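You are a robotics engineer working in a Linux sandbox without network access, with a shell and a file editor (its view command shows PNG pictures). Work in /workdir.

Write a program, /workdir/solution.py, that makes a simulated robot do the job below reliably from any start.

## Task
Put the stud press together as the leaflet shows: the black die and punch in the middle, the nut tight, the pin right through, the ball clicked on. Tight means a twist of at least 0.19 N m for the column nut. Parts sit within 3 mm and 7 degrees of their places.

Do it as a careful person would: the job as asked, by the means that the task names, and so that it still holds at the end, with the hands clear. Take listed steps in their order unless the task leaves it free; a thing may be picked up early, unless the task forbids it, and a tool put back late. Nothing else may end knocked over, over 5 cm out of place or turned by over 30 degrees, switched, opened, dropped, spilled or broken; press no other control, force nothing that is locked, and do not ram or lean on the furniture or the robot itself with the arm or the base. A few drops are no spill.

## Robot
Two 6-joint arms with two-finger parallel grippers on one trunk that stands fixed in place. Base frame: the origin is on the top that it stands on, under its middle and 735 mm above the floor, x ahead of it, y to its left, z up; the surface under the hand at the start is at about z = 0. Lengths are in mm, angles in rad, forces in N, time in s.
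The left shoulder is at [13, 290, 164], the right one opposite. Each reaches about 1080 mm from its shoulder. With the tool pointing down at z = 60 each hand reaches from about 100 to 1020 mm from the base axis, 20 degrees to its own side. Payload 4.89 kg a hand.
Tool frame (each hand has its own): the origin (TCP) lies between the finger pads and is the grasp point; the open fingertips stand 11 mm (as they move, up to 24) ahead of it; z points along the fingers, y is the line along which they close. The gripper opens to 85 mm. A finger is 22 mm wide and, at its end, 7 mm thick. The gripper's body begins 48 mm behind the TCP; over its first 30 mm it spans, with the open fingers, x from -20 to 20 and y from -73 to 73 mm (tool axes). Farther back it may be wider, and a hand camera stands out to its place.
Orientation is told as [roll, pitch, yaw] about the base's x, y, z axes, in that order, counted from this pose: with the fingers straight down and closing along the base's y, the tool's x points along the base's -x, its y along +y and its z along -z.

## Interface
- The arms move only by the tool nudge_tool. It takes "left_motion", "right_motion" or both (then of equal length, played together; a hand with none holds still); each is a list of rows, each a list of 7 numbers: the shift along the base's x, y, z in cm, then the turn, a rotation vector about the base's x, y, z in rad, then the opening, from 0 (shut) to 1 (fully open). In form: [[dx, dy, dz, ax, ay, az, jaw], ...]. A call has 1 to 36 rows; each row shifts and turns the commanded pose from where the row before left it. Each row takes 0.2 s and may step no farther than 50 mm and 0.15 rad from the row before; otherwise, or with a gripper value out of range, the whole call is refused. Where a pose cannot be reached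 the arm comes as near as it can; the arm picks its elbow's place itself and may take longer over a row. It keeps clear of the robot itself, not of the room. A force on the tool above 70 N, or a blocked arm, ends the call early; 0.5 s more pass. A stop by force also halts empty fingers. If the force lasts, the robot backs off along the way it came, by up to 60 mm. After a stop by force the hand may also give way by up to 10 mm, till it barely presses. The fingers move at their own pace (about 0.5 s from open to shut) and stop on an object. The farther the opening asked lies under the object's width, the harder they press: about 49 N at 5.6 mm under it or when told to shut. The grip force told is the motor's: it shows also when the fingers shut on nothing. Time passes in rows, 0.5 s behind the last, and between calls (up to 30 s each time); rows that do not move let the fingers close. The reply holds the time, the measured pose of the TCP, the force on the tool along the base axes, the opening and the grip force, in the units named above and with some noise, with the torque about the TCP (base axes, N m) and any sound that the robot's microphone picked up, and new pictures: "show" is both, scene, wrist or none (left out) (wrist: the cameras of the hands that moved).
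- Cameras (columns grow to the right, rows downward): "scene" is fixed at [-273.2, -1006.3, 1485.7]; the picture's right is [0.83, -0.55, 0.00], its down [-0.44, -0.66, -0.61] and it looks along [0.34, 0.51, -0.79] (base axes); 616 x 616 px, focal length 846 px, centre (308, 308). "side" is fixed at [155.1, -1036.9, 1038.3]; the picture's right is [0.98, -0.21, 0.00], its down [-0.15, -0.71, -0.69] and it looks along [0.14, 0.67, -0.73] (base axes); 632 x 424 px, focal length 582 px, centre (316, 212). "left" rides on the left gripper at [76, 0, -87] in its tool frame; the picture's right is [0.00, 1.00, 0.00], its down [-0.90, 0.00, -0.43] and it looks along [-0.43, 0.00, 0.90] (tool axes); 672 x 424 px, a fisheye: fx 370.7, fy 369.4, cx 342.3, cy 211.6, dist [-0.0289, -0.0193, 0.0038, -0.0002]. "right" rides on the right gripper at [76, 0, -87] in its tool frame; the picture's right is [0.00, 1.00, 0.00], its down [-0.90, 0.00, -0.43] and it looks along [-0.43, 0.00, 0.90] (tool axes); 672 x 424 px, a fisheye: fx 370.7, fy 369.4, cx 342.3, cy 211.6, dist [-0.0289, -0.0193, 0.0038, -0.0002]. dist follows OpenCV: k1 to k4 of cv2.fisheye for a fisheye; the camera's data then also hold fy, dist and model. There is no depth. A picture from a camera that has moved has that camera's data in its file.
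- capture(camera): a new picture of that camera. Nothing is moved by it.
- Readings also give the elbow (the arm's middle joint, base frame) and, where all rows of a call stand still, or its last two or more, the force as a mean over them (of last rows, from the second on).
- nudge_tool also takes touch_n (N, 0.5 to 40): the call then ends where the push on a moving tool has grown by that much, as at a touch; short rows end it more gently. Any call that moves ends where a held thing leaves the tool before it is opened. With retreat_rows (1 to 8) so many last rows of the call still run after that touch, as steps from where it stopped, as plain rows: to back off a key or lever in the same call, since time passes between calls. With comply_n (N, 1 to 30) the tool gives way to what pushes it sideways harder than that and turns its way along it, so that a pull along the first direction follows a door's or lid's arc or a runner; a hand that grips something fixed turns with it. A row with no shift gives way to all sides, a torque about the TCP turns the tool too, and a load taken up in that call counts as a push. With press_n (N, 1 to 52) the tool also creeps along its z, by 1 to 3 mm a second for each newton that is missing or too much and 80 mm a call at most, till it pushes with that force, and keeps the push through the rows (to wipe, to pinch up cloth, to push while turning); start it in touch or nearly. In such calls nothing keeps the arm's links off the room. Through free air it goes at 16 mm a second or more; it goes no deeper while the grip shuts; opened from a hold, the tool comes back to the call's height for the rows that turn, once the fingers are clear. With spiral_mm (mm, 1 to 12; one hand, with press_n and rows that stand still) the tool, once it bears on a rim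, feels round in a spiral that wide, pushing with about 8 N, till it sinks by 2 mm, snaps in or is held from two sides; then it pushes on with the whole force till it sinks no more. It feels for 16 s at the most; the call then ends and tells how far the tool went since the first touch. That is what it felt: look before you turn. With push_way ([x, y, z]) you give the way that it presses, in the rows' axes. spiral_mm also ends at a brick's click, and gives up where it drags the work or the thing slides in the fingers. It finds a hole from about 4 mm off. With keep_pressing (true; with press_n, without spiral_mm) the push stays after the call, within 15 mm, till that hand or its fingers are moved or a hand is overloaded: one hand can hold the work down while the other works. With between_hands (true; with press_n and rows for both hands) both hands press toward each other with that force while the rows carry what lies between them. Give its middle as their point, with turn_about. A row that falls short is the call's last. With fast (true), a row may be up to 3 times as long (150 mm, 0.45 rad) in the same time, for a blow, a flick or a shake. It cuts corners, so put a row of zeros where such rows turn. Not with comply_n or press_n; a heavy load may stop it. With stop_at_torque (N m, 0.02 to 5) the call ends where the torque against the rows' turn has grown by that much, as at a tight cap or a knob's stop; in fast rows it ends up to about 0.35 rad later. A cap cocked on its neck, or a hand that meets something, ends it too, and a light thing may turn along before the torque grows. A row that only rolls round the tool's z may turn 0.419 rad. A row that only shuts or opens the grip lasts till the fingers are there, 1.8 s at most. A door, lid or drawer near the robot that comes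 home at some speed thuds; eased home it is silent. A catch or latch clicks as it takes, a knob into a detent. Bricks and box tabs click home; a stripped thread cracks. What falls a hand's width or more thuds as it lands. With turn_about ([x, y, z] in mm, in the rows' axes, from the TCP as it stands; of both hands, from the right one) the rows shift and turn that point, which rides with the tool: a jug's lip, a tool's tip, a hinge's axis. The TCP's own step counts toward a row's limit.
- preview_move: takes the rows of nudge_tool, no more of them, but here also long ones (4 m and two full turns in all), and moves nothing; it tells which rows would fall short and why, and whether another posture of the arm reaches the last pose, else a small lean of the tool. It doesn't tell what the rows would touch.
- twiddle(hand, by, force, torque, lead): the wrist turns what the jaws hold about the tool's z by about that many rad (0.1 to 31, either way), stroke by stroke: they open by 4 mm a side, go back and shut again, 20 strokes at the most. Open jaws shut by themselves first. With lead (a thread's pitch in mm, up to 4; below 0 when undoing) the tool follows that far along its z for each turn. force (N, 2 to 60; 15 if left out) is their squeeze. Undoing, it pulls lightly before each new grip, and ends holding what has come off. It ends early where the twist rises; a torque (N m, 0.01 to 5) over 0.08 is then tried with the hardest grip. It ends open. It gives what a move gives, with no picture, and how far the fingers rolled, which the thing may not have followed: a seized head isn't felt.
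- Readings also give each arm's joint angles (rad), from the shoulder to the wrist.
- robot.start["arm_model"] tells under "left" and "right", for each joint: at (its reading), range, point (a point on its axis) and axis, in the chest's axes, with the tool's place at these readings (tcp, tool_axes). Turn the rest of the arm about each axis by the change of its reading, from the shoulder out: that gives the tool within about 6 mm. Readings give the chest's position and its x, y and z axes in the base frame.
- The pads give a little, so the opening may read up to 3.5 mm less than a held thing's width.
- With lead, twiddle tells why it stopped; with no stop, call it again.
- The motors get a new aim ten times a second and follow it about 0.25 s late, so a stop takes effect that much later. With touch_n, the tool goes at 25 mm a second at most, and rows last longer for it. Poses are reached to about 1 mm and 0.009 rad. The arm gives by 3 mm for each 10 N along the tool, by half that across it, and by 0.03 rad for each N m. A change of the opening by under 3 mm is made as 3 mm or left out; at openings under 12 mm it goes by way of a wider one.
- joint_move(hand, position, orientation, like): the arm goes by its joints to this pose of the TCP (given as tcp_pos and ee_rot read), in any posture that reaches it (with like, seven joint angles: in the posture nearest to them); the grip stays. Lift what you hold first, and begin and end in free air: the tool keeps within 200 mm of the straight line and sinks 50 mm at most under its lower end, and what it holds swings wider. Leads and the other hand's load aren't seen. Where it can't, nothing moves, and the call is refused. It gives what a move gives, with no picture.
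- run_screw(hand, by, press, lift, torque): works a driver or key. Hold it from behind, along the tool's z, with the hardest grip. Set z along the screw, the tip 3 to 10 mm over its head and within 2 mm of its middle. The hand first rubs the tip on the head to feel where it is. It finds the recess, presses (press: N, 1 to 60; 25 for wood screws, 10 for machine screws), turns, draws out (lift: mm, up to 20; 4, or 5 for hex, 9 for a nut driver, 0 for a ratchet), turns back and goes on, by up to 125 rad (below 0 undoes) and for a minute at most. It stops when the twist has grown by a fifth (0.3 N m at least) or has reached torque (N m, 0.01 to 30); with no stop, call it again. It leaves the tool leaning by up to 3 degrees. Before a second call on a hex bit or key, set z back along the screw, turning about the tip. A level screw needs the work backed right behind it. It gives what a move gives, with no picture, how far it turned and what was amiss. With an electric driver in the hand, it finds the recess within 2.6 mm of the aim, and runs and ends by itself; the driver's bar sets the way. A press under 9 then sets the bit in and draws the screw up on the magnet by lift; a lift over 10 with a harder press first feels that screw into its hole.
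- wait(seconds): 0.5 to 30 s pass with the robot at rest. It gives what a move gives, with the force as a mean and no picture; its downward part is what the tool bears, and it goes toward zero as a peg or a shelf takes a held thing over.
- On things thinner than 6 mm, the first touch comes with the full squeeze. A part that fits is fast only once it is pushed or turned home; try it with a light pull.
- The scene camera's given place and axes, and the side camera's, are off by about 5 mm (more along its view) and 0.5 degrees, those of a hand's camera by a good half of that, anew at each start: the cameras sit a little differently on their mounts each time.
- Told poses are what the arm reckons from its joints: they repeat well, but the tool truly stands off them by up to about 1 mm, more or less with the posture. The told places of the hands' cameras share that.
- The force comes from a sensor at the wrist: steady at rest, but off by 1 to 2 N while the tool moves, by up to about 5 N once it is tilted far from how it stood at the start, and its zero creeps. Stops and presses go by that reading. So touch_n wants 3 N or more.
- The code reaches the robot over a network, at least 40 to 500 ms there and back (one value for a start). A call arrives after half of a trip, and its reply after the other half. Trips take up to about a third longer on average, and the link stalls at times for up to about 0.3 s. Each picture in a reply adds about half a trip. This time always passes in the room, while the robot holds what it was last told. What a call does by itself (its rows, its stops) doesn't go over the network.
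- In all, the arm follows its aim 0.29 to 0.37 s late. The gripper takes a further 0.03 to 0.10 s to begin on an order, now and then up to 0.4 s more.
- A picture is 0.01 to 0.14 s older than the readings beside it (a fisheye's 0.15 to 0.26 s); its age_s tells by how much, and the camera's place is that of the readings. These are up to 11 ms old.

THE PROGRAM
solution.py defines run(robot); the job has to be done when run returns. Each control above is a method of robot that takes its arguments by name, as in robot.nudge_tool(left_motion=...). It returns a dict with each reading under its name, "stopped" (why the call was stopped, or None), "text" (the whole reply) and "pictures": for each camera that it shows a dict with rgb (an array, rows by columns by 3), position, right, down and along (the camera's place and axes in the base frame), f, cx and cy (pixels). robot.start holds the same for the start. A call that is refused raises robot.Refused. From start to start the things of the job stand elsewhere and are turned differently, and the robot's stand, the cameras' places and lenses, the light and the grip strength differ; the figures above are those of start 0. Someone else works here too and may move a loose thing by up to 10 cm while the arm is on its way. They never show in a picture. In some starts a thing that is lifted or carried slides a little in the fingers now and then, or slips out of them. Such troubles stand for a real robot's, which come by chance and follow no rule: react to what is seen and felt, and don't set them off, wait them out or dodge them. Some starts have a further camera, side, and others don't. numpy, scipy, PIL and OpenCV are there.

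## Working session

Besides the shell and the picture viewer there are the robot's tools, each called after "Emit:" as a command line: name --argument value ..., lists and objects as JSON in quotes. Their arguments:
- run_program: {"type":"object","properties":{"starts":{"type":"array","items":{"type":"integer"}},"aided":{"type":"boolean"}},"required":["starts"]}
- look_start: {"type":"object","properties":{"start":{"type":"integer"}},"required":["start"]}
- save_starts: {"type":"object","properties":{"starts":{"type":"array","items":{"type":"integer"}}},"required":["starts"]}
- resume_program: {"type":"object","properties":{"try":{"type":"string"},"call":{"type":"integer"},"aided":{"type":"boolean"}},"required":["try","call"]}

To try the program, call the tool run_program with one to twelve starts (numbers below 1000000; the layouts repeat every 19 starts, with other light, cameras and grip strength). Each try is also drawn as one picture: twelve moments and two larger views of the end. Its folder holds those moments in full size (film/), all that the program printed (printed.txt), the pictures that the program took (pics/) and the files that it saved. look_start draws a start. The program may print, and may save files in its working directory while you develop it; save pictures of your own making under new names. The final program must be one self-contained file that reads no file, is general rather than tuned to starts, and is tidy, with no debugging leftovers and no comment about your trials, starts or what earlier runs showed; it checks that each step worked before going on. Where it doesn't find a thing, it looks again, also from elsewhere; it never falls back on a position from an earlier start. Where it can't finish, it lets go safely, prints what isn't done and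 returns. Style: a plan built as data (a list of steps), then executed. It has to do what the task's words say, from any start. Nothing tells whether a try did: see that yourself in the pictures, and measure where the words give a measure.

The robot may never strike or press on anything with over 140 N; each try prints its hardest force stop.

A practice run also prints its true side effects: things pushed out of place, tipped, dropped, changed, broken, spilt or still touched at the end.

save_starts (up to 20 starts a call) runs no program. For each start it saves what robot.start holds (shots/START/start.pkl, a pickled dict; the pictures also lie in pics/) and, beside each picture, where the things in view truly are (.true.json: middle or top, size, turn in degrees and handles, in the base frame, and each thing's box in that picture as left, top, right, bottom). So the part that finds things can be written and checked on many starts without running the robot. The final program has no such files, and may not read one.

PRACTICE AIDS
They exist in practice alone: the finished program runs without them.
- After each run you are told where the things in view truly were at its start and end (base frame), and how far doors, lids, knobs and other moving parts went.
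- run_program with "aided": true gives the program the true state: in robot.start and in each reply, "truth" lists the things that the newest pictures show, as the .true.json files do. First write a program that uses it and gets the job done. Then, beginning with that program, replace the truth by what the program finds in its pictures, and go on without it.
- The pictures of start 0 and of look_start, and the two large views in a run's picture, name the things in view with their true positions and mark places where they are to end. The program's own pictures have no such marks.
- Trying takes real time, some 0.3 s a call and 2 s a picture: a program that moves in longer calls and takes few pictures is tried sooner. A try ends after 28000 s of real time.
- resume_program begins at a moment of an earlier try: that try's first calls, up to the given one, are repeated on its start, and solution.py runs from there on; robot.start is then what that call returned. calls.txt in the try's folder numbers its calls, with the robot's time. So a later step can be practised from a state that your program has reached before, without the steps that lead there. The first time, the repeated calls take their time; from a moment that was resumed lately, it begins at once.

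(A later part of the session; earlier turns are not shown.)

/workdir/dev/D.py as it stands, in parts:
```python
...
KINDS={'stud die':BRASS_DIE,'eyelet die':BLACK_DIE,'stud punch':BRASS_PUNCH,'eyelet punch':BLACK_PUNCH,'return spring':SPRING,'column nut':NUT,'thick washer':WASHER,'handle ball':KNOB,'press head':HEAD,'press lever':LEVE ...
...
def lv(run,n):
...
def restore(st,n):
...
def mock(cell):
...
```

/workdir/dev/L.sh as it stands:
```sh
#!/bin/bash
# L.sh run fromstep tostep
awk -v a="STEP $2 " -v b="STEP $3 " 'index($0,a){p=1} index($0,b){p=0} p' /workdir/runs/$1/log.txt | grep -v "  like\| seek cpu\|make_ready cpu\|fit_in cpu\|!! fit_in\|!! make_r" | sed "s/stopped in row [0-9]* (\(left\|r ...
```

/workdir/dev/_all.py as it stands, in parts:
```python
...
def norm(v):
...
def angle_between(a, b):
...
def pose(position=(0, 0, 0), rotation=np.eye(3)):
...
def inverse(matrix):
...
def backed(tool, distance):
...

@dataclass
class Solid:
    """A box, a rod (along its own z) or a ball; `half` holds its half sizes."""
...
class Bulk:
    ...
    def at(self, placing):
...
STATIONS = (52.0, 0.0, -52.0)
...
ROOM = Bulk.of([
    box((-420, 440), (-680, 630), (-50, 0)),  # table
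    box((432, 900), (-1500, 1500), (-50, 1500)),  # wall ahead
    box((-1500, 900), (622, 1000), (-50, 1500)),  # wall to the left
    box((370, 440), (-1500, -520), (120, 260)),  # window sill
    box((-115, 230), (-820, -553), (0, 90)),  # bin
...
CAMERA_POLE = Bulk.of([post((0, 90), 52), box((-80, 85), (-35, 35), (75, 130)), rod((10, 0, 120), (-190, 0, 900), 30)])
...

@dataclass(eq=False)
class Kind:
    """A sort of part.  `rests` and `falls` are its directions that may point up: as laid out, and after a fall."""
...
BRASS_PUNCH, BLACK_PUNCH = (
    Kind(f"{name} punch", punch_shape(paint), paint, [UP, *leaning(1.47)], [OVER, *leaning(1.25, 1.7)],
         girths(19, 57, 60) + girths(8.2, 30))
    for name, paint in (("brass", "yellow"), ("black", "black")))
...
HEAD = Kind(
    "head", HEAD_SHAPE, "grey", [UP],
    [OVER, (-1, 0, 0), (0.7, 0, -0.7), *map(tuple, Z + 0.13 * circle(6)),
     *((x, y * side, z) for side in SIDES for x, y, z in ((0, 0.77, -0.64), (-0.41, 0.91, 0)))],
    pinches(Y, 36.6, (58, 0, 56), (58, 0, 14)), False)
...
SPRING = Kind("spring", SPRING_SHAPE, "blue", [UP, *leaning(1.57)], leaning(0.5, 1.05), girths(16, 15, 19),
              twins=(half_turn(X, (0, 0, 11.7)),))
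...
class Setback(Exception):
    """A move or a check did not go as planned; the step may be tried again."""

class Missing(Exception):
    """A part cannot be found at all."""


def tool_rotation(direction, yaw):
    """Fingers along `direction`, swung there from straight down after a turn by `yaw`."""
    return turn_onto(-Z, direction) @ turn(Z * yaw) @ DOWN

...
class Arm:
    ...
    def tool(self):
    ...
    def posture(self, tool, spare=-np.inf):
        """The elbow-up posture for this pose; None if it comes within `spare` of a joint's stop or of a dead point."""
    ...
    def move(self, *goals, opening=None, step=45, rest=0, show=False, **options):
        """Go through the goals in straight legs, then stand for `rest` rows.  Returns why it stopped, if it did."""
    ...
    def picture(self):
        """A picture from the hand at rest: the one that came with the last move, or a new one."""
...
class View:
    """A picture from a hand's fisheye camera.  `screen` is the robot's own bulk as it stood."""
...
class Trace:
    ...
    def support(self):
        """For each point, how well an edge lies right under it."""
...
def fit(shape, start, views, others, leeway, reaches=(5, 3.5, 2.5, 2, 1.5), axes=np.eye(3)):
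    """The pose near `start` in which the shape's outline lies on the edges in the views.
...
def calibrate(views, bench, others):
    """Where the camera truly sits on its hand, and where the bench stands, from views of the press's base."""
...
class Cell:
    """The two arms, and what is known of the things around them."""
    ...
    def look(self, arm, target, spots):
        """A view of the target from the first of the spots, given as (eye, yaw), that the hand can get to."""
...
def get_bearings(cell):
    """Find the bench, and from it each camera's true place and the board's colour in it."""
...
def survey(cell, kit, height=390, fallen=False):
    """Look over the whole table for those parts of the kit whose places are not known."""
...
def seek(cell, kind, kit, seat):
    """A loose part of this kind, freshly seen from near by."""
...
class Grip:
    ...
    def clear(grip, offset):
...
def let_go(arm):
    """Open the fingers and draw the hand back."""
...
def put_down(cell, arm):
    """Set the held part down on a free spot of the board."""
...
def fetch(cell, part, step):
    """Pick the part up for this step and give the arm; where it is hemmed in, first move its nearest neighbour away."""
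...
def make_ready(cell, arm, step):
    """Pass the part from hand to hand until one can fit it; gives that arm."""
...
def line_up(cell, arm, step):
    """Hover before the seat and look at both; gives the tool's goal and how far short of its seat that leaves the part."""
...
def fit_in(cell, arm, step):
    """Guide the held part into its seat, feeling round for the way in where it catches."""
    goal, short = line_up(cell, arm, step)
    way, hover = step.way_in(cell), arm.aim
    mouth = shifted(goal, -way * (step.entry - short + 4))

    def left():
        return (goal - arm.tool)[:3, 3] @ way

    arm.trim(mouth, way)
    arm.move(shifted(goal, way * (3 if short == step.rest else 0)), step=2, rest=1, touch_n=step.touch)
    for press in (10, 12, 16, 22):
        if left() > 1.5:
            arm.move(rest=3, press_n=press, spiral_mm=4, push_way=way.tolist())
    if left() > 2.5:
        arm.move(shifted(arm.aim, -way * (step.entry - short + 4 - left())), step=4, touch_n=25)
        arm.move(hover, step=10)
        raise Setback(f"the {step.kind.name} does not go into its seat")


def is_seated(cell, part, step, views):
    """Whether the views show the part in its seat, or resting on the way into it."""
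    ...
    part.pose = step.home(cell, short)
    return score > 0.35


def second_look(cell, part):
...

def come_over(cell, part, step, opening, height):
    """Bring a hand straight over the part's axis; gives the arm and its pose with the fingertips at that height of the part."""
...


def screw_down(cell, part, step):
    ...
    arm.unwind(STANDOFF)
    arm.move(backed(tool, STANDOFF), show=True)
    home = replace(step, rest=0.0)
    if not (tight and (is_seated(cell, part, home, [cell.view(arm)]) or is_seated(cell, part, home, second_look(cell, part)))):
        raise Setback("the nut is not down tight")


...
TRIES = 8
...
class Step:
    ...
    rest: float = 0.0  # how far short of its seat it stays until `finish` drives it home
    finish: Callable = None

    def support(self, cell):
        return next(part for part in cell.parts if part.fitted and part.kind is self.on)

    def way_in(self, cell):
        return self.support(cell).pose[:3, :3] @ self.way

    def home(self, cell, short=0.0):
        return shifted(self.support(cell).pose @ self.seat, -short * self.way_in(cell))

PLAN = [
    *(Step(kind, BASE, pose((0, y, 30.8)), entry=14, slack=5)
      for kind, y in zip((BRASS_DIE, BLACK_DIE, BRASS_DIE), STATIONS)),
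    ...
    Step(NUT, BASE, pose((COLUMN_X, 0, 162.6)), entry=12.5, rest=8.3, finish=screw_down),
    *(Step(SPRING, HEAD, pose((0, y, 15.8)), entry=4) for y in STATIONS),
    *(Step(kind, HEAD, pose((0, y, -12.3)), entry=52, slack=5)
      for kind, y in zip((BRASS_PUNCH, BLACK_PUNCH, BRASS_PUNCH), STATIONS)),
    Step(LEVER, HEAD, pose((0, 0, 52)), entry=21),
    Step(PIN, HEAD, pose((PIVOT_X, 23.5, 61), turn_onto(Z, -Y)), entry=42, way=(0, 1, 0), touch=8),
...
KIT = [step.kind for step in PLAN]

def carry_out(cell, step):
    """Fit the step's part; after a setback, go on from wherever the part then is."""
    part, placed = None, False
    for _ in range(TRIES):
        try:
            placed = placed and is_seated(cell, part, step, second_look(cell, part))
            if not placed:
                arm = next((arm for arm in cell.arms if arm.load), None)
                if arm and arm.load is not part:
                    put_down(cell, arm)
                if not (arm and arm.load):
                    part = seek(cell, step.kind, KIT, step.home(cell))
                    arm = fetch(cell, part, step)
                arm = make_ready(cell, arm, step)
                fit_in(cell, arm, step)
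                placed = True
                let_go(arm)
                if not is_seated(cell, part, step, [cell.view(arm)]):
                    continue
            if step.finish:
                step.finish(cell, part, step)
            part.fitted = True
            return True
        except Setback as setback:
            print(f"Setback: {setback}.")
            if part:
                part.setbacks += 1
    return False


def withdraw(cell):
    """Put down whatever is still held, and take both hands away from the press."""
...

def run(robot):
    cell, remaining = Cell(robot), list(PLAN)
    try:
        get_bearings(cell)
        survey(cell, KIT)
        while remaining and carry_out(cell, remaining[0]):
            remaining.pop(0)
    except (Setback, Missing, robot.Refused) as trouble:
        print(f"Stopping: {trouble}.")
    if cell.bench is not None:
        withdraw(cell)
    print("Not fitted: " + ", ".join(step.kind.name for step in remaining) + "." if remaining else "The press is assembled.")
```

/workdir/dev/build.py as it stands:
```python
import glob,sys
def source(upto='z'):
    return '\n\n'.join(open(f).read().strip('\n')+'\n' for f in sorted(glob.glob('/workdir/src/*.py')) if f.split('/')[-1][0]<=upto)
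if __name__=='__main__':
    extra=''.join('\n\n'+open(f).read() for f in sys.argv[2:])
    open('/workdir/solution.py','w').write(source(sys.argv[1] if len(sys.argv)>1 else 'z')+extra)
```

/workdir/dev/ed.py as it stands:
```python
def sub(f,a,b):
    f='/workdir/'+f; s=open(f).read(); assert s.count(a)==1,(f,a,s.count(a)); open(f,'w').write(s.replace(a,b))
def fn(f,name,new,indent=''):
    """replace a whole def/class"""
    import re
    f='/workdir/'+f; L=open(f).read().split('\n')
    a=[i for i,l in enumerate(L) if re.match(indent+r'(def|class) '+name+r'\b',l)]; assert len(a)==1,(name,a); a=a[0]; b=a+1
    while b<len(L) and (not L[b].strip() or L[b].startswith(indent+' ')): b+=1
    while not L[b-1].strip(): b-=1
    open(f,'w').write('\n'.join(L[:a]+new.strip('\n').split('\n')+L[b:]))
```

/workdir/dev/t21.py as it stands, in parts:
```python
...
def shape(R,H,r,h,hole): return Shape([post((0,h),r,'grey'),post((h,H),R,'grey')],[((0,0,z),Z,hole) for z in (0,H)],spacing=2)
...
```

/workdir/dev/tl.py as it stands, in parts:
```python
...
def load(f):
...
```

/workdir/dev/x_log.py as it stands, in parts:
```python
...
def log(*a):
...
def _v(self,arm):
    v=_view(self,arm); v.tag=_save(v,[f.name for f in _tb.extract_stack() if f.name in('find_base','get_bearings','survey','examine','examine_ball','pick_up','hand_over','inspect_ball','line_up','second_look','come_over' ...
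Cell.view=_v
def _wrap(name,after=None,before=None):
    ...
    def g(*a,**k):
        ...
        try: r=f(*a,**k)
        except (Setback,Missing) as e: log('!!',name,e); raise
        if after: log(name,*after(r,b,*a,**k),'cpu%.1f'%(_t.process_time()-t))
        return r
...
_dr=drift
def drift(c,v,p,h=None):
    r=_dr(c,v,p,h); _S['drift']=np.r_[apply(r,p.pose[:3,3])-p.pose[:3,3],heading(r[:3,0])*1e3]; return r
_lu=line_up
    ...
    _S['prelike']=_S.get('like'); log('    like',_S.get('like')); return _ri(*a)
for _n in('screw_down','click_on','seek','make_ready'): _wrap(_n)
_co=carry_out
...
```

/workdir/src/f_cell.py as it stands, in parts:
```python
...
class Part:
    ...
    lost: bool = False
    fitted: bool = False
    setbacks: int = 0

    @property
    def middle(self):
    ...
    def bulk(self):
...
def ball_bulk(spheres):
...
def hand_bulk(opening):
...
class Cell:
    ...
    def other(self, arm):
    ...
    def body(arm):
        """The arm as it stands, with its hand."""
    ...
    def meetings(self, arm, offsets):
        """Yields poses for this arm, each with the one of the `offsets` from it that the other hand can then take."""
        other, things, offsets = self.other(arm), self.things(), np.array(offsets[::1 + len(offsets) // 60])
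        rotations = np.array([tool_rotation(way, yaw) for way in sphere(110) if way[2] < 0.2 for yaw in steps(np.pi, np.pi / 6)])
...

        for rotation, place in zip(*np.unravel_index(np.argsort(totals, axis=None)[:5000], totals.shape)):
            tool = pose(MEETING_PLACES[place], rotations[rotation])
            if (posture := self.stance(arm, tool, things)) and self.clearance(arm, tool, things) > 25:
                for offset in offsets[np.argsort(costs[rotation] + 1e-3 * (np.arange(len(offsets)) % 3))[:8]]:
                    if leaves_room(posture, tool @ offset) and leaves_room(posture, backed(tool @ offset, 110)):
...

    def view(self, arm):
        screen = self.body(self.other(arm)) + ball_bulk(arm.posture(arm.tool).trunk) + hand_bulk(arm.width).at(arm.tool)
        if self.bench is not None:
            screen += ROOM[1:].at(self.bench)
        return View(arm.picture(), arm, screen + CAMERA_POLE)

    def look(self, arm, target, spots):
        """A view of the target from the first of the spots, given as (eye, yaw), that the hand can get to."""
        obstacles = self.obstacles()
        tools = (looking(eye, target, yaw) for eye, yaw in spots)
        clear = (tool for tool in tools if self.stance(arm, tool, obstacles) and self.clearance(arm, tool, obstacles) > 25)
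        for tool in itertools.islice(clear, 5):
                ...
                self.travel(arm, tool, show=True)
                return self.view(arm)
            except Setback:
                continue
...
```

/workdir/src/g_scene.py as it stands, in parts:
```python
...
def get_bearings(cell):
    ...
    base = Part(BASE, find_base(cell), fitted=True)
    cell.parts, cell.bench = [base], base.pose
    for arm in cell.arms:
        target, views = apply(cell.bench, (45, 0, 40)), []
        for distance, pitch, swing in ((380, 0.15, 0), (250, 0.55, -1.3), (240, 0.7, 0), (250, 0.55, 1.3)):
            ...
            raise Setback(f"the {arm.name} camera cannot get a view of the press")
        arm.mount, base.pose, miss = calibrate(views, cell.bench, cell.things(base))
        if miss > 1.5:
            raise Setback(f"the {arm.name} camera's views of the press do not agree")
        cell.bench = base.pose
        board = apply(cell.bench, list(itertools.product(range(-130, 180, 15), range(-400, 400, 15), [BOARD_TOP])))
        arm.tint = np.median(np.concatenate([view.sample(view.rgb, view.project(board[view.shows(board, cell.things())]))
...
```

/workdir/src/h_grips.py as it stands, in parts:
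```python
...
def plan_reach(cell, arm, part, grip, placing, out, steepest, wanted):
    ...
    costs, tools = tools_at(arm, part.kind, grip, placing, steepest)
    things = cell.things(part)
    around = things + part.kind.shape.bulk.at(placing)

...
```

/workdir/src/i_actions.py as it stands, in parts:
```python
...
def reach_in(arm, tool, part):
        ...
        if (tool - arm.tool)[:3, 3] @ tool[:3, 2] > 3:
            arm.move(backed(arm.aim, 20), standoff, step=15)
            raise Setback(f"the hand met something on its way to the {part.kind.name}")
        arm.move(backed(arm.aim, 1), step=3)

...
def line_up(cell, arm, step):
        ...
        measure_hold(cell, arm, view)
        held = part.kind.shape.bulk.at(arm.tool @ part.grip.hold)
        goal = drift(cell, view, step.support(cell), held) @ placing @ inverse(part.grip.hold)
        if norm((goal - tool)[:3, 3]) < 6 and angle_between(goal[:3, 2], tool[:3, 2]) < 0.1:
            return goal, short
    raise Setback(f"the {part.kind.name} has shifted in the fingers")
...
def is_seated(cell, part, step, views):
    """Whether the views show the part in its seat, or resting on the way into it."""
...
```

```bash
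cd /workdir/dev; python3 - <<'E'
from ed import *
sub('src/f_cell.py','np.array(offsets[::1 + len(offsets) // 60])','np.array(offsets[::1 + 2 * (len(offsets) // 30)])')
sub('src/f_cell.py','offsets[np.argsort(costs[rotation] + 1e-3 * (np.arange(len(offsets)) % 3))[:8]]','offsets[np.argsort(costs[rotation])]')
sub('src/f_cell.py','np.argsort(totals, axis=None)[:5000]','np.argsort(totals, axis=None)[:4000]')
sub('src/f_cell.py','''    fitted: bool = False
    setbacks: int = 0
''','''    fitted: bool = False
    setbacks: int = 0
    shunned: tuple = ()  # the hand's orientations in which it met something on its way to the part
''')
sub('src/f_cell.py','''    def view(self, arm):
        screen = self.body(self.other(arm)) + ball_bulk(arm.posture(arm.tool).trunk) + hand_bulk(arm.width).at(arm.tool)
        if self.bench is not None:
            screen += ROOM[1:].at(self.bench)
        return View(arm.picture(), arm, screen + CAMERA_POLE)
''','''    def view(self, arm):
        screen = self.body(self.other(arm)) + ball_bulk(arm.posture(arm.tool).trunk) + hand_bulk(arm.width).at(arm.tool)
        if self.bench is not None:
            screen += ROOM[1:].at(self.bench)
        return View(arm.picture(), arm, screen + CAMERA_POLE)

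    def past_loads(self, view):
        """The view, for looking at other things than those in the fingers."""
        view.screen = sum((arm.load.kind.shape.bulk.at(arm.tool @ arm.load.grip.hold) for arm in self.arms if arm.load), view.screen)
        return view
''')
sub('src/f_cell.py','''                return self.view(arm)
''','''                return self.past_loads(self.view(arm))
''')
fn('src/g_scene.py','drift','''
def drift(cell, view, part):
    """The small move that takes a fitted part from its known pose to where this view shows it."""
    placing = fit(part.kind.shape, part.pose, [view], cell.things(part), (1.5, 1.5, 0.5, 0.001, 0.001, 0.008), (6, 4, 3, 2, 1.5))
    return placing @ inverse(part.pose)
''')
sub('src/g_scene.py','''    cell.parts, cell.bench = [base], base.pose
    for arm in cell.arms:
''','''    cell.parts, cell.bench, placings = [base], base.pose, []
    for arm in cell.arms:
''')
sub('src/g_scene.py','''        arm.mount, base.pose, miss = calibrate(views, cell.bench, cell.things(base))
        if miss > 1.5:
            raise Setback(f"the {arm.name} camera's views of the press do not agree")
        cell.bench = base.pose
''','''        arm.mount, placing, miss = calibrate(views, cell.bench, cell.things(base))
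        if miss > 1.5:
            raise Setback(f"the {arm.name} camera's views of the press do not agree")
        placings.append(placing)
        cell.bench = base.pose = np.mean(placings, 0)
''')
sub('src/h_grips.py','''    things = cell.things(part)
    around = things''','''    costs += sum(np.einsum("kij,ij->k", tools[:, :3, :3], rotation) > 2.8 for rotation in part.shunned)
    things = cell.things(part)
    around = things''')
sub('src/i_actions.py','''            arm.move(backed(arm.aim, 20), standoff, step=15)
''','''            arm.move(backed(arm.aim, 20), standoff, step=15)
            part.shunned += (tool[:3, :3],)
''')
sub('src/i_actions.py','''        held = part.kind.shape.bulk.at(arm.tool @ part.grip.hold)
        goal = drift(cell, view, step.support(cell), held) @ placing @ inverse(part.grip.hold)
        if norm((goal - tool)[:3, 3]) < 6 and angle_between(goal[:3, 2], tool[:3, 2]) < 0.1:
''','''        goal = drift(cell, cell.past_loads(view), step.support(cell)) @ placing @ inverse(part.grip.hold)
        if norm((goal - tool)[:3, 3]) < 6 and angle_between(goal[:3, 2], tool[:3, 2]) < 0.1:
            if step.through and not is_seated(cell, cell.done[step.through], step.through, [view]):
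                confirm(cell, step.through)
                continue
''')
E
grep -n "second_look\|is_seated" ../src/*.py
```

```text
../src/i_actions.py:147:            if step.through and not is_seated(cell, cell.done[step.through], step.through, [view]):
../src/i_actions.py:174:def is_seated(cell, part, step, views):
../src/i_actions.py:188:def second_look(cell, part):
../src/i_actions.py:218:    if not (tight and (is_seated(cell, part, home, [cell.view(arm)]) or is_seated(cell, part, home, second_look(cell, part)))):
../src/j_plan.py:53:            placed = placed and is_seated(cell, part, step, second_look(cell, part))
../src/j_plan.py:65:                if not is_seated(cell, part, step, [cell.view(arm)]):
```

```bash
cd /workdir/dev; python3 - <<'E'
from ed import *
sub('src/i_actions.py','''            if step.through and not is_seated(cell, cell.done[step.through], step.through, [view]):
                confirm(cell, step.through)
                continue
''','')
sub('src/i_actions.py','''    goal, short = line_up(cell, arm, step)
    way, hover''','''    if step.through:
        line_up(cell, arm, step)
        guide = step.through.occupant(cell)
        if not is_in_place(cell, guide, step.through, arm):
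            guide.fitted = False
            raise Undone(step.through)
    goal, short = line_up(cell, arm, step)
    way, hover''')
sub('src/i_actions.py','return score > 0.35','return score > step.sure')
sub('src/i_actions.py','''def come_over(''','''def is_in_place(cell, part, step, arm):
    """Whether the part is seated, as this hand now sees it or else on a second look."""
    return is_seated(cell, part, step, [cell.past_loads(cell.view(arm))]) or is_seated(cell, part, step, second_look(cell, part))


def come_over(''')
sub('src/i_actions.py','''    home = replace(step, rest=0.0)
    if not (tight and (is_seated(cell, part, home, [cell.view(arm)]) or is_seated(cell, part, home, second_look(cell, part)))):
''','''    if not (tight and is_in_place(cell, part, replace(step, rest=0.0), arm)):
''')
sub('src/c_arm.py','''class Missing(Exception):
    """A part cannot be found at all."""
''','''class Missing(Exception):
    """A part cannot be found at all."""


class Undone(Exception):
    """The earlier step that is given has to be done again."""
''')
sub('src/j_plan.py','''@dataclass
class Step:''','''@dataclass(eq=False)
class Step:''')
sub('src/j_plan.py','''    finish: Callable = None

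''','''    finish: Callable = None
    sure: float = 0.35  # the likeness from which it counts as seen in its seat
    through: "Step" = None  # the step that fits the part through which it is passed

    def occupant(self, cell):
        return min((part for part in cell.parts if part.fitted and part.kind is self.kind),
                   key=lambda part: norm((part.pose - self.home(cell))[:3, 3]))

''')
sub('src/j_plan.py','''PLAN = [
''','''SPRING_STEPS = [Step(SPRING, HEAD, pose((0, y, 15.8)), entry=4, sure=0.74) for y in STATIONS]
PLAN = [
''')
sub('src/j_plan.py','''    *(Step(SPRING, HEAD, pose((0, y, 15.8)), entry=4) for y in STATIONS),
    *(Step(kind, HEAD, pose((0, y, -12.3)), entry=52, slack=5)
      for kind, y in zip((BRASS_PUNCH, BLACK_PUNCH, BRASS_PUNCH), STATIONS)),
''','''    *SPRING_STEPS,
    *(Step(kind, HEAD, pose((0, y, -12.3)), entry=52, slack=5, through=spring)
      for kind, y, spring in zip((BRASS_PUNCH, BLACK_PUNCH, BRASS_PUNCH), STATIONS, SPRING_STEPS)),
''')
fn('src/j_plan.py','carry_out','''
def carry_out(cell, step):
    """Fit the step's part; after a setback, go on from wherever the part then is."""
    part, placed, held_tries = None, False, 0
    for _ in range(TRIES):
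        try:
            placed = placed and is_seated(cell, part, step, second_look(cell, part))
            if not placed:
                arm = next((arm for arm in cell.arms if arm.load), None)
                held_tries = held_tries + 1 if arm else 0
                if arm and (arm.load is not part or held_tries > 2):
                    put_down(cell, arm)
                if not (arm and arm.load):
                    part, held_tries = seek(cell, step.kind, KIT, step.home(cell)), 0
                    arm = fetch(cell, part, step)
                arm = make_ready(cell, arm, step)
                fit_in(cell, arm, step)
                placed = True
                let_go(arm)
                if not is_seated(cell, part, step, [cell.view(arm)]):
                    continue
            if step.finish:
                step.finish(cell, part, step)
            part.fitted = True
            return True
        except Setback as setback:
            print(f"Setback: {setback}.")
            if part:
                part.setbacks += 1
    return False
''')
fn('src/j_plan.py','run','''
def run(robot):
    cell, remaining, redone = Cell(robot), list(PLAN), 0
    try:
        get_bearings(cell)
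        survey(cell, KIT)
        while remaining and redone < TRIES:
            try:
                if not carry_out(cell, remaining[0]):
                    break
                remaining.pop(0)
            except Undone as undone:
                print(f"Setback: the {undone.args[0].kind.name} has left its seat.")
                remaining, redone = [*undone.args, *remaining], redone + 1
    except Exception as trouble:
        print(f"Stopping: {trouble}.")
    if cell.bench is not None:
        withdraw(cell)
    print("Not fitted: " + ", ".join(step.kind.name for step in remaining) + "." if remaining else "The press is assembled.")
''')
sub('dev/x_log.py',"        except (Setback,Missing) as e: log('!!',name,e); raise\n","        except (Setback,Missing,Undone) as e: log('!!',name,str(e)[:100]); raise\n        except Exception: log('CRASH',_tb.format_exc()); raise\n")
sub('dev/x_log.py','''def drift(c,v,p,h=None):
    r=_dr(c,v,p,h);''','''def drift(c,v,p):
    r=_dr(c,v,p);''')
sub('dev/x_log.py',"'come_over','screw_down','carry_out')","'come_over','is_in_place','carry_out')")
sub('dev/x_log.py',"for _n in('screw_down','click_on','seek','make_ready'): _wrap(_n)","for _n in('screw_down','click_on','seek','make_ready','carry_out','withdraw'): _wrap(_n)")
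E
cat > t34.py <<'E'
from D import *
import _all
# second-look scores of springs, and springs seen in punch line-ups
def tr(v,k,P): return min((t for t in v.truth if KINDS.get(t['name']) is k),key=lambda t:norm(t['centre']-P),default=None)
o=_all.likeness; L=[]
def lk(*a): L.append(round(float(o(*a)),2)); return L[-1]
_all.likeness=lk
for s in (0,1,3,4,5):
    run=f'016_start{s}'; prev=None
    for f in sorted(glob.glob(f'../runs/{run}/v*_spring.pkl')+glob.glob(f'../runs/{run}/v*line_up*punch.pkl')):
        nm=os.path.basename(f); n=int(nm[1:4])
        if 'second' not in nm and 'punch' not in nm: continue
        v=lv(run,n); cell=restore(v.state,s); k=sum(p.fitted for p in cell.parts)-1; step=PLAN[k]; head=step.support(cell); head.pose=cell.bench@PLAN[4].seat
        if 'punch' in nm: step=step.through; part=step.occupant(cell); vs=[cell.past_loads(v)]
        elif prev is None or prev[0]!=n-1: prev=(n,v); continue
        else: vs=[prev[1],v]; part=min((p for p in cell.parts if p.kind is SPRING and not p.fitted),key=lambda p:norm(p.middle-step.home(cell)[:3,3]))
        L.clear(); r=is_seated(cell,part,step,vs); t=tr(v,SPRING,part.middle); print(s,nm[:-4],r,L,t and t['tilt'],t and round(norm(t['centre']-part.middle)))
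E
python3 t34.py
```

```text
0 v085_second_look_spring False [0.0] 0 52
0 v104_line_up_brass_punch True [0.97] 0 0
0 v109_line_up_black_punch False [0.44] 15 3
0 v114_line_up_brass_punch True [0.89] 0 1
1 v083_second_look_spring True [0.96] 0 1
1 v096_second_look_spring False [0.15] 110 13
1 v100_line_up_brass_punch True [0.97] 0 1
1 v105_line_up_black_punch False [0.11] 60 5
1 v106_line_up_black_punch False [0.01] 62 5
3 v094_line_up_brass_punch True [0.98] 0 1
3 v099_line_up_black_punch False [0.65] 52 5
3 v109_line_up_black_punch False [0.54] 50 5
3 v131_line_up_black_punch False [0.08] 61 4
3 v146_line_up_black_punch False [0.0] 101 21
4 v086_line_up_brass_punch True [0.96] 0 1
4 v091_line_up_black_punch False [] 69 4
4 v119_line_up_black_punch False [0.52] 52 5
4 v130_line_up_black_punch False [0.68] 50 5
4 v145_line_up_black_punch False [0.09] 62 5
4 v156_line_up_black_punch False [0.12] 50 5
4 v166_line_up_black_punch False [0.54] 58 5
5 v088_line_up_brass_punch False [0.64] 63 8
5 v089_line_up_brass_punch False [0.0] 90 16
5 v100_line_up_brass_punch False [0.68] 65 5
5 v110_line_up_brass_punch False [0.0] 49 6
5 v111_line_up_brass_punch False [0.0] 49 6
5 v122_line_up_brass_punch False [] 47 6
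```

```bash
cd /workdir; grep -h "heard" runs/016_start*/log.txt | awk '{print $3,$4,$5,$6}' | sort | uniq -c; sed -i 's/sure=0.74/sure=0.78/' src/j_plan.py; bash dev/L.sh 016_start0 13 99 190 | head -40; grep -h -o "cpu[0-9.]*" runs/016_start1/log.txt | sed 's/cpu//' | sort -n | tail -5 | tr '\n' ' '
```

```text
      2 heard thud  
      1 heard thud, thud, thud,
 1018 #279 == STEP 13 lever rss 293
 1025 #281 examine lever [v116, v117] [462.6 -261.7 57.7] moved 1.40 tilt 0 [0.82]
 1025 #281 pick right lean 0 w 17.60 cost 0.27 mid [6.3 0.0 -17.4] rel 0
 1036 #285 reach_in corr [0.2 -0.6 0.1] miss [-0.1 0.5 -0.3] 
 1040 #287 pick_up width 18.00 F [-1.1 -1.4 -1.7]
 1044 #288 hold v119 d [-0.6 -0.1 -0.0] rot 0.06 sup 0.75
 1044 #288 line_up drift [0.5 -0.2 0.0 -0.8] short 0.00 lean 0 yaw -0.01
 1051 #292     touch off [0.4 -0.6 0.2] F [-0.4 -1.2 -2.4] w 18.00 chg
 1054 #294 is_seated True [v120] like 0.74 off [0.2 -0.6 0.8] drift [0.4 -0.0 -0.2 -0.4]
 1054 #294 == STEP 14 pin rss 293
 1061 #296 examine pin [v121, v122] [449.9 -394.3 26.0] moved 2.54 tilt 90 [0.68]
 1061 #296 pick right lean 5 w 20.20 cost 0.47 mid [-26.2 0.0 18.6] rel 90
 1070 #300 reach_in corr [0.0 0.6 -0.2] miss [0.7 -0.0 0.3] 
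 1074 #302 pick_up width 20.40 F [-1.2 -1.1 -0.9]
 1077 #303 hold v124 d [-2.4 -1.3 -0.5] rot 0.49 sup 0.77
 1077 #303 line_up drift [1.1 -0.3 0.2 -1.2] short 0.00 lean 0 yaw 1.56
 1085 #305     touch off [-0.3 0.8 -0.6] F [-1.2 -2.0 -1.1] w 20.40 chg
 1088 #307 is_seated True [v125] like 0.74 off [-0.1 -0.4 0.0] drift [1.0 0.0 -0.3 -3.9]
 1088 #307 == STEP 15 ball rss 293
 1096 #309 examine ball [v126, v127] [627.8 301.8 15.9] moved 1.55 tilt 0 [0.9]
 1111 #312 examine_ball 5 [0.0 0.0 -1.0]
 1111 #312 pick left lean 1 w 30.80 cost 0.18 mid [-0.0 0.0 14.9] rel 0
 1119 #316 reach_in corr [-1.6 0.5 0.3] miss [-0.3 -0.4 0.5] 
 1124 #318 pick_up width 32.80 F [-0.1 -0.6 0.4]
 1124 #319 hold v132 d [0.2 0.8 1.0] rot -0.00 sup 0.93
 1140 #324 inspect_ball True [2.0 -4.0 100.0]
 1140 #324 Traceback (most recent call last):
  File "solution.py", line 2104, in run
    try: _run(_R(robot)); log(END)
         ~~~~^^^^^^^^^^^
  File "solution.py", line 1995, in run
    while remaining and carry_out(cell, remaining[0]):
                        ~~~~~~~~~^^^^^^^^^^^^^^^^^^^^
  File "solution.py", line 2086, in carry_out
    log(== STEP,k,s.kind.name,rss,_rs.getrusage(0).ru_maxrss//1024); return _co(c,s)
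                                                                                ~~~^^^^^
  File "solution.py", line 1964, in carry_out
    fit_in(cell, arm, step)
    ~~~~~~^^^^^^^^^^^^^^^^^
  File "solution.py", line 2031, in g
16.2 18.9 19.3 20.1 42.4 
```

```bash
cd /workdir; python3 dev/build.py z dev/x_log.py && python3 -c "import solution" && python3 -m pyflakes solution.py 2>&1 | head
```

```text
python3.13: No module named pyflakes
```

Emit:
run_program --starts '[1,2,5,7,8,9,12,14]' --aided true

```text
start 1: the program ran to its end; ended at 1103 s after 317 calls; force stops 0; side effects: none; picture: runs/017_start1/film.png
truly, at the start (base frame, mm): edge fence middle [208.0, 159.0, 28.0], turned 79.0 degrees; press head middle [373.0, 245.0, 48.0], turned 73.0 degrees; thick washer middle [330.0, 385.0, 23.0], turned -90.0 degrees; stud die middle [235.0, -195.0, 26.0], turned -90.0 degrees; return spring middle [208.0, 46.0, 23.0], turned 169.0 degrees; stud punch middle [355.0, -195.0, 43.0], turned -90.0 degrees; eyelet die middle [241.0, -283.0, 24.0], turned 61.0 degrees; return spring middle [220.0, -240.0, 23.0], turned 12.0 degrees; eyelet punch middle [375.0, -270.0, 43.0], turned -19.0 degrees; stud die middle [291.0, -60.0, 24.0], turned 3.0 degrees; return spring middle [505.0, -297.0, 23.0], turned 52.0 degrees; stud punch middle [328.0, -97.0, 43.0], turned 96.0 degrees; press lever middle [467.0, -170.0, 58.0], turned -90.0 degrees; pivot pin middle [449.0, -294.0, 27.0], turned 24.0 degrees; column nut middle [442.0, 404.0, 19.0], turned -166.0 degrees; handle ball middle [507.0, 363.0, 26.0], turned -166.0 degrees
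truly, at the end (base frame, mm): edge fence middle [378.0, 41.0, 46.0], turned 90.0 degrees; press head middle [404.0, 40.0, 123.0], turned -89.0 degrees; thick washer middle [459.0, 40.0, 159.0], turned -131.0 degrees; stud die middle [345.0, -11.0, 44.0], turned -76.0 degrees; return spring middle [346.0, -14.0, 114.0], turned 126.0 degrees; stud punch middle [345.0, 91.0, 106.0], turned -73.0 degrees; eyelet die middle [345.0, 41.0, 44.0], turned 59.0 degrees; return spring middle [345.0, 91.0, 114.0], turned -51.0 degrees; eyelet punch middle [346.0, 39.0, 106.0], turned 13.0 degrees; stud die middle [345.0, 92.0, 44.0], turned 62.0 degrees; return spring middle [346.0, 39.0, 114.0], turned 81.0 degrees; stud punch middle [347.0, -14.0, 106.0], turned 112.0 degrees; press lever middle [363.0, 40.0, 185.0], turned -90.0 degrees; pivot pin middle [402.0, 32.0, 147.0], turned 8.0 degrees; column nut middle [458.0, 40.0, 170.0], turned 31.0 degrees; handle ball middle [322.0, 40.0, 232.0], turned 136.0 degrees
Setback: the left arm did not get where it was sent (out of reach).
The press is assembled.

start 2: the program ran to its end; ended at 19 s after 6 calls; force stops 0; side effects: none; picture: runs/017_start2/film.png
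truly, at the start (base frame, mm): edge fence middle [89.0, 92.0, 17.0], turned -79.0 degrees; press head middle [364.0, 205.0, 48.0], turned -90.0 degrees; thick washer middle [280.0, 335.0, 23.0], turned -90.0 degrees; stud die middle [194.0, -266.0, 24.0], turned -147.0 degrees; return spring middle [357.0, -450.0, 8.0], turned 177.0 degrees; stud punch middle [305.0, -245.0, 43.0], turned -90.0 degrees; eyelet die middle [190.0, -343.0, 24.0], turned -81.0 degrees; return spring middle [474.0, -94.0, 23.0], turned 61.0 degrees; eyelet punch middle [282.0, -309.0, 43.0], turned -20.0 degrees; stud die middle [185.0, -180.0, 26.0], turned -90.0 degrees; return spring middle [215.0, -72.0, 23.0], turned 138.0 degrees; stud punch middle [279.0, -157.0, 43.0], turned 70.0 degrees; press lever middle [409.0, -219.0, 58.0], turned -90.0 degrees; pivot pin middle [399.0, -344.0, 27.0], turned 24.0 degrees; column nut middle [392.0, 317.0, 19.0], turned 2.0 degrees; handle ball middle [477.0, 330.0, 26.0], turned 149.0 degrees
truly, at the end (base frame, mm): edge fence middle [89.0, 92.0, 17.0], turned -79.0 degrees; press head middle [364.0, 205.0, 48.0], turned -90.0 degrees; thick washer middle [280.0, 335.0, 23.0], turned -90.0 degrees; stud die middle [194.0, -266.0, 24.0], turned -147.0 degrees; return spring middle [357.0, -450.0, 8.0], turned 177.0 degrees; stud punch middle [305.0, -245.0, 43.0], turned -90.0 degrees; eyelet die middle [190.0, -343.0, 24.0], turned -81.0 degrees; return spring middle [474.0, -94.0, 23.0], turned 61.0 degrees; eyelet punch middle [282.0, -309.0, 43.0], turned -20.0 degrees; stud die middle [185.0, -180.0, 26.0], turned -90.0 degrees; return spring middle [215.0, -72.0, 23.0], turned 138.0 degrees; stud punch middle [279.0, -157.0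, 43.0], turned 70.0 degrees; press lever middle [409.0, -219.0, 58.0], turned -90.0 degrees; pivot pin middle [399.0, -344.0, 27.0], turned 24.0 degrees; column nut middle [392.0, 317.0, 19.0], turned 2.0 degrees; handle ball middle [477.0, 330.0, 26.0], turned 149.0 degrees
Stopping: the right camera cannot get a view of the press.
Not fitted: brass die, black die, brass die, fence, head, washer, nut, spring, spring, spring, brass punch, black punch, brass punch, lever, pin, ball.

start 5: the program ran to its end; ended at 1026 s after 326 calls; force stops 0; side effects: none; picture: runs/017_start5/film.png
truly, at the start (base frame, mm): edge fence middle [225.0, 138.0, 28.0], turned 26.0 degrees; press head middle [414.0, 155.0, 48.0], turned -90.0 degrees; thick washer middle [330.0, 285.0, 23.0], turned -90.0 degrees; stud die middle [235.0, -295.0, 26.0], turned -90.0 degrees; return spring middle [377.0, -445.0, 23.0], turned 2.0 degrees; stud punch middle [349.0, -318.0, 43.0], turned 11.0 degrees; eyelet die middle [218.0, -334.0, 20.0], turned 68.0 degrees; return spring middle [512.0, -414.0, 23.0], turned 38.0 degrees; eyelet punch middle [405.0, -370.0, 43.0], turned 122.0 degrees; stud die middle [235.0, -230.0, 26.0], turned -90.0 degrees; return spring middle [547.0, -391.0, 12.0], turned 94.0 degrees; stud punch middle [355.0, -230.0, 43.0], turned -90.0 degrees; press lever middle [456.0, -233.0, 58.0], turned 177.0 degrees; pivot pin middle [450.0, -394.0, 27.0], turned 24.0 degrees; column nut middle [386.0, 307.0, 19.0], turned 148.0 degrees; handle ball middle [492.0, 398.0, 14.0], turned 18.0 degrees
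truly, at the end (base frame, mm): edge fence middle [378.0, -59.0, 46.0], turned -90.0 degrees; press head middle [404.0, -60.0, 123.0], turned -90.0 degrees; thick washer middle [459.0, -60.0, 159.0], turned -141.0 degrees; stud die middle [345.0, -112.0, 44.0], turned -69.0 degrees; return spring middle [345.0, -111.0, 114.0], turned 45.0 degrees; stud punch middle [346.0, -111.0, 106.0], turned 40.0 degrees; eyelet die middle [345.0, -60.0, 44.0], turned 47.0 degrees; return spring middle [346.0, -59.0, 114.0], turned 82.0 degrees; eyelet punch middle [346.0, -59.0, 106.0], turned 151.0 degrees; stud die middle [346.0, -8.0, 44.0], turned -79.0 degrees; return spring middle [347.0, -7.0, 114.0], turned 154.0 degrees; stud punch middle [346.0, -7.0, 106.0], turned -61.0 degrees; press lever middle [364.0, -59.0, 185.0], turned -89.0 degrees; pivot pin middle [402.0, -67.0, 147.0], turned 7.0 degrees; column nut middle [458.0, -60.0, 170.0], turned -10.0 degrees; handle ball middle [322.0, -59.0, 232.0], turned 39.0 degrees
Setback: the right arm is in the way.
Setback: the brass die has left the fingers.
Setback: the left arm did not get where it was sent (stopped in row 3 (left hand): the arm was blocked (forearm on something outside); the commanded pose is now the measured one).
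Setback: the right arm did not get where it was sent (out of reach).
The press is assembled.

start 7: the program ran to its end; ended at 23 s after 7 calls; force stops 0; side effects: none; picture: runs/017_start7/film.png
truly, at the start (base frame, mm): edge fence middle [111.0, 69.0, 7.0], turned -85.0 degrees; press head middle [400.0, 186.0, 48.0], turned 85.0 degrees; thick washer middle [280.0, 335.0, 23.0], turned -90.0 degrees; stud die middle [210.0, -228.0, 20.0], turned 158.0 degrees; return spring middle [447.0, -378.0, 23.0], turned -135.0 degrees; stud punch middle [305.0, -245.0, 43.0], turned -90.0 degrees; eyelet die middle [142.0, -265.0, 13.0], turned -134.0 degrees; return spring middle [135.0, -55.0, 8.0], turned -91.0 degrees; eyelet punch middle [321.0, -282.0, 43.0], turned 79.0 degrees; stud die middle [147.0, -128.0, 13.0], turned -160.0 degrees; return spring middle [469.0, 22.0, 23.0], turned -159.0 degrees; stud punch middle [232.0, -92.0, 43.0], turned -154.0 degrees; press lever middle [417.0, -220.0, 58.0], turned -90.0 degrees; pivot pin middle [400.0, -344.0, 27.0], turned 24.0 degrees; column nut middle [346.0, 359.0, 19.0], turned 89.0 degrees; handle ball middle [465.0, 353.0, 26.0], turned -2.0 degrees
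truly, at the end (base frame, mm): edge fence middle [111.0, 69.0, 7.0], turned -85.0 degrees; press head middle [400.0, 186.0, 48.0], turned 85.0 degrees; thick washer middle [280.0, 335.0, 23.0], turned -90.0 degrees; stud die middle [210.0, -228.0, 20.0], turned 158.0 degrees; return spring middle [447.0, -378.0, 23.0], turned -135.0 degrees; stud punch middle [305.0, -245.0, 43.0], turned -90.0 degrees; eyelet die middle [142.0, -265.0, 13.0], turned -134.0 degrees; return spring middle [135.0, -55.0, 8.0], turned -91.0 degrees; eyelet punch middle [321.0, -282.0, 43.0], turned 79.0 degrees; stud die middle [147.0, -128.0, 13.0], turned -160.0 degrees; return spring middle [469.0, 22.0, 23.0], turned -159.0 degrees; stud punch middle [232.0, -92.0, 43.0], turned -154.0 degrees; press lever middle [417.0, -220.0, 58.0], turned -90.0 degrees; pivot pin middle [400.0, -344.0, 27.0], turned 24.0 degrees; column nut middle [346.0, 359.0, 19.0], turned 89.0 degrees; handle ball middle [465.0, 353.0, 26.0], turned -2.0 degrees
Stopping: the right camera cannot get a view of the press.
Not fitted: brass die, black die, brass die, fence, head, washer, nut, spring, spring, spring, brass punch, black punch, brass punch, lever, pin, ball.

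start 8: the program ran to its end; ended at 1458 s after 384 calls; force stops 0; side effects: none; picture: runs/017_start8/film.png
truly, at the start (base frame, mm): edge fence middle [281.0, 190.0, 28.0], turned -114.0 degrees; press head middle [431.0, 229.0, 48.0], turned -179.0 degrees; thick washer middle [330.0, 335.0, 23.0], turned -90.0 degrees; stud die middle [235.0, -245.0, 26.0], turned -90.0 degrees; return spring middle [246.0, -130.0, 23.0], turned 155.0 degrees; stud punch middle [355.0, -245.0, 43.0], turned -90.0 degrees; eyelet die middle [220.0, -276.0, 22.0], turned 24.0 degrees; return spring middle [427.0, -150.0, 23.0], turned -18.0 degrees; eyelet punch middle [374.0, -297.0, 43.0], turned 14.0 degrees; stud die middle [235.0, -180.0, 26.0], turned -90.0 degrees; return spring middle [293.0, -262.0, 23.0], turned -123.0 degrees; stud punch middle [355.0, -180.0, 43.0], turned -90.0 degrees; press lever middle [325.0, -439.0, 57.0], turned -81.0 degrees; pivot pin middle [449.0, -344.0, 27.0], turned 24.0 degrees; column nut middle [387.0, 376.0, 19.0], turned -176.0 degrees; handle ball middle [575.0, 466.0, 14.0], turned -160.0 degrees
truly, at the end (base frame, mm): edge fence middle [378.0, -12.0, 46.0], turned -89.0 degrees; press head middle [404.0, -11.0, 123.0], turned -89.0 degrees; thick washer middle [459.0, -10.0, 159.0], turned -131.0 degrees; stud die middle [280.0, 69.0, 22.0], turned 98.0 degrees; return spring middle [346.0, -63.0, 114.0], turned 143.0 degrees; stud punch middle [347.0, -64.0, 106.0], turned 111.0 degrees; eyelet die middle [352.0, -14.0, 53.0], turned -26.0 degrees; return spring middle [346.0, -11.0, 114.0], turned -3.0 degrees; eyelet punch middle [346.0, -11.0, 106.0], turned 56.0 degrees; stud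 die middle [346.0, -64.0, 44.0], turned -103.0 degrees; return spring middle [345.0, 41.0, 114.0], turned -141.0 degrees; stud punch middle [346.0, 41.0, 106.0], turned -63.0 degrees; press lever middle [363.0, -10.0, 185.0], turned -90.0 degrees; pivot pin middle [401.0, -18.0, 147.0], turned 9.0 degrees; column nut middle [458.0, -10.0, 170.0], turned 18.0 degrees; handle ball middle [321.0, -11.0, 232.0], turned -160.0 degrees
Setback: the brass die has left the fingers.
Setback: the head is no longer where it was.
Setback: the head is stuck.
Setback: the spring does not go into its seat.
Setback: the brass punch has left the fingers.
Setback: the lever has left the fingers.
Setback: the left arm did not get where it was sent (out of reach).
The press is assembled.

start 9: the program ran to its end; ended at 1095 s after 298 calls; force stops 0; side effects: none; picture: runs/017_start9/film.png
truly, at the start (base frame, mm): edge fence middle [187.0, 174.0, 25.0], turned 60.0 degrees; press head middle [421.0, 253.0, 48.0], turned -155.0 degrees; thick washer middle [330.0, 385.0, 23.0], turned -90.0 degrees; stud die middle [235.0, -195.0, 26.0], turned -90.0 degrees; return spring middle [247.0, -335.0, 23.0], turned 114.0 degrees; stud punch middle [355.0, -195.0, 43.0], turned -90.0 degrees; eyelet die middle [235.0, -260.0, 26.0], turned -90.0 degrees; return spring middle [391.0, -155.0, 23.0], turned -1.0 degrees; eyelet punch middle [388.0, -254.0, 43.0], turned -15.0 degrees; stud die middle [235.0, -130.0, 26.0], turned -90.0 degrees; return spring middle [245.0, -58.0, 23.0], turned -72.0 degrees; stud punch middle [355.0, -130.0, 43.0], turned -90.0 degrees; press lever middle [467.0, -170.0, 58.0], turned -90.0 degrees; pivot pin middle [449.0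, -294.0, 27.0], turned 24.0 degrees; column nut middle [460.0, 467.0, 14.0], turned -149.0 degrees; handle ball middle [616.0, 382.0, 15.0], turned 94.0 degrees
truly, at the end (base frame, mm): edge fence middle [378.0, 40.0, 46.0], turned 90.0 degrees; press head middle [404.0, 40.0, 123.0], turned -90.0 degrees; thick washer middle [459.0, 40.0, 159.0], turned -133.0 degrees; stud die middle [345.0, -12.0, 44.0], turned -81.0 degrees; return spring middle [346.0, 40.0, 114.0], turned 97.0 degrees; stud punch middle [346.0, 92.0, 106.0], turned -66.0 degrees; eyelet die middle [345.0, 40.0, 44.0], turned -90.0 degrees; return spring middle [345.0, 92.0, 114.0], turned 58.0 degrees; eyelet punch middle [346.0, 40.0, 106.0], turned 14.0 degrees; stud die middle [346.0, 92.0, 44.0], turned -87.0 degrees; return spring middle [346.0, -13.0, 114.0], turned -72.0 degrees; stud punch middle [346.0, -12.0, 106.0], turned -78.0 degrees; press lever middle [364.0, 38.0, 185.0], turned -89.0 degrees; pivot pin middle [402.0, 31.0, 147.0], turned 8.0 degrees; column nut middle [458.0, 40.0, 170.0], turned 113.0 degrees; handle ball middle [322.0, 37.0, 232.0], turned 77.0 degrees
Setback: the left arm did not get where it was sent (out of reach).
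The press is assembled.

start 12: the program ran to its end; ended at 208 s after 63 calls; force stops 0; side effects: none; picture: runs/017_start12/film.png
truly, at the start (base frame, mm): edge fence middle [182.0, 242.0, 25.0], turned 134.0 degrees; press head middle [368.0, 202.0, 48.0], turned -162.0 degrees; thick washer middle [330.0, 335.0, 23.0], turned -90.0 degrees; stud die middle [251.0, -226.0, 24.0], turned -3.0 degrees; return spring middle [411.0, -315.0, 23.0], turned 134.0 degrees; stud punch middle [334.0, -241.0, 43.0], turned 129.0 degrees; eyelet die middle [193.0, -305.0, 13.0], turned -84.0 degrees; return spring middle [433.0, -450.0, 8.0], turned 178.0 degrees; eyelet punch middle [344.0, -342.0, 43.0], turned 13.0 degrees; stud die middle [216.0, -140.0, 24.0], turned -60.0 degrees; return spring middle [220.0, -390.0, 23.0], turned 63.0 degrees; stud punch middle [283.0, -113.0, 43.0], turned -5.0 degrees; press lever middle [557.0, -336.0, 53.0], turned 82.0 degrees; pivot pin middle [449.0, -344.0, 27.0], turned 24.0 degrees; column nut middle [386.0, 389.0, 19.0], turned -129.0 degrees; handle ball middle [499.0, 369.0, 26.0], turned -94.0 degrees
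truly, at the end (base frame, mm): edge fence middle [182.0, 242.0, 25.0], turned 134.0 degrees; press head middle [368.0, 202.0, 48.0], turned -162.0 degrees; thick washer middle [330.0, 335.0, 23.0], turned -90.0 degrees; stud die middle [251.0, -226.0, 24.0], turned -3.0 degrees; return spring middle [411.0, -315.0, 23.0], turned 134.0 degrees; stud punch middle [334.0, -241.0, 43.0], turned 129.0 degrees; eyelet die middle [193.0, -305.0, 13.0], turned -84.0 degrees; return spring middle [433.0, -450.0, 8.0], turned 178.0 degrees; eyelet punch middle [344.0, -342.0, 43.0], turned 13.0 degrees; stud die middle [345.0, 42.0, 44.0], turned -54.0 degrees; return spring middle [220.0, -390.0, 23.0], turned 63.0 degrees; stud punch middle [283.0, -113.0, 43.0], turned -5.0 degrees; press lever middle [557.0, -336.0, 53.0], turned 82.0 degrees; pivot pin middle [449.0, -344.0, 27.0], turned 22.0 degrees; column nut middle [386.0, 389.0, 19.0], turned -129.0 degrees; handle ball middle [499.0, 369.0, 26.0], turned -94.0 degrees
Setback: the right arm is in the way.
Setback: the right arm is in the way.
Setback: the right arm is in the way.
Setback: the right arm is in the way.
Setback: the right arm is in the way.
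Setback: the right arm is in the way.
Setback: the right arm is in the way.
Setback: the right arm is in the way.
Not fitted: black die, brass die, fence, head, washer, nut, spring, spring, spring, brass punch, black punch, brass punch, lever, pin, ball.

start 14: the program ran to its end; ended at 967 s after 290 calls; force stops 0; side effects: none; picture: runs/017_start14/film.png
truly, at the start (base frame, mm): edge fence middle [176.0, 191.0, 25.0], turned 0.0 degrees; press head middle [443.0, 202.0, 48.0], turned -68.0 degrees; thick washer middle [330.0, 335.0, 23.0], turned -90.0 degrees; stud die middle [266.0, -234.0, 20.0], turned 0.0 degrees; return spring middle [406.0, -328.0, 23.0], turned -157.0 degrees; stud punch middle [344.0, -262.0, 43.0], turned -81.0 degrees; eyelet die middle [262.0, -340.0, 24.0], turned 103.0 degrees; return spring middle [398.0, -400.0, 23.0], turned 12.0 degrees; eyelet punch middle [355.0, -310.0, 43.0], turned -90.0 degrees; stud die middle [282.0, -142.0, 24.0], turned 156.0 degrees; return spring middle [233.0, 40.0, 23.0], turned -28.0 degrees; stud punch middle [332.0, -161.0, 43.0], turned 134.0 degrees; press lever middle [467.0, -220.0, 58.0], turned -90.0 degrees; pivot pin middle [450.0, -344.0, 27.0], turned 24.0 degrees; column nut middle [469.0, 423.0, 10.0], turned 28.0 degrees; handle ball middle [584.0, 391.0, 14.0], turned -46.0 degrees
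truly, at the end (base frame, mm): edge fence middle [378.0, -10.0, 46.0], turned -90.0 degrees; press head middle [404.0, -10.0, 123.0], turned -90.0 degrees; thick washer middle [459.0, -10.0, 159.0], turned -123.0 degrees; stud die middle [345.0, -62.0, 44.0], turned 50.0 degrees; return spring middle [346.0, -62.0, 114.0], turned -128.0 degrees; stud punch middle [346.0, -62.0, 106.0], turned -69.0 degrees; eyelet die middle [346.0, -10.0, 44.0], turned 148.0 degrees; return spring middle [346.0, -10.0, 114.0], turned 66.0 degrees; eyelet punch middle [346.0, -10.0, 106.0], turned -55.0 degrees; stud die middle [345.0, 42.0, 44.0], turned -170.0 degrees; return spring middle [345.0, 42.0, 114.0], turned -29.0 degrees; stud punch middle [346.0, 42.0, 106.0], turned 158.0 degrees; press lever middle [363.0, -10.0, 185.0], turned -91.0 degrees; pivot pin middle [401.0, -18.0, 147.0], turned 8.0 degrees; column nut middle [458.0, -10.0, 170.0], turned -54.0 degrees; handle ball middle [321.0, -9.0, 232.0], turned 105.0 degrees
Setback: the left arm did not get where it was sent (out of reach).
The press is assembled.
```

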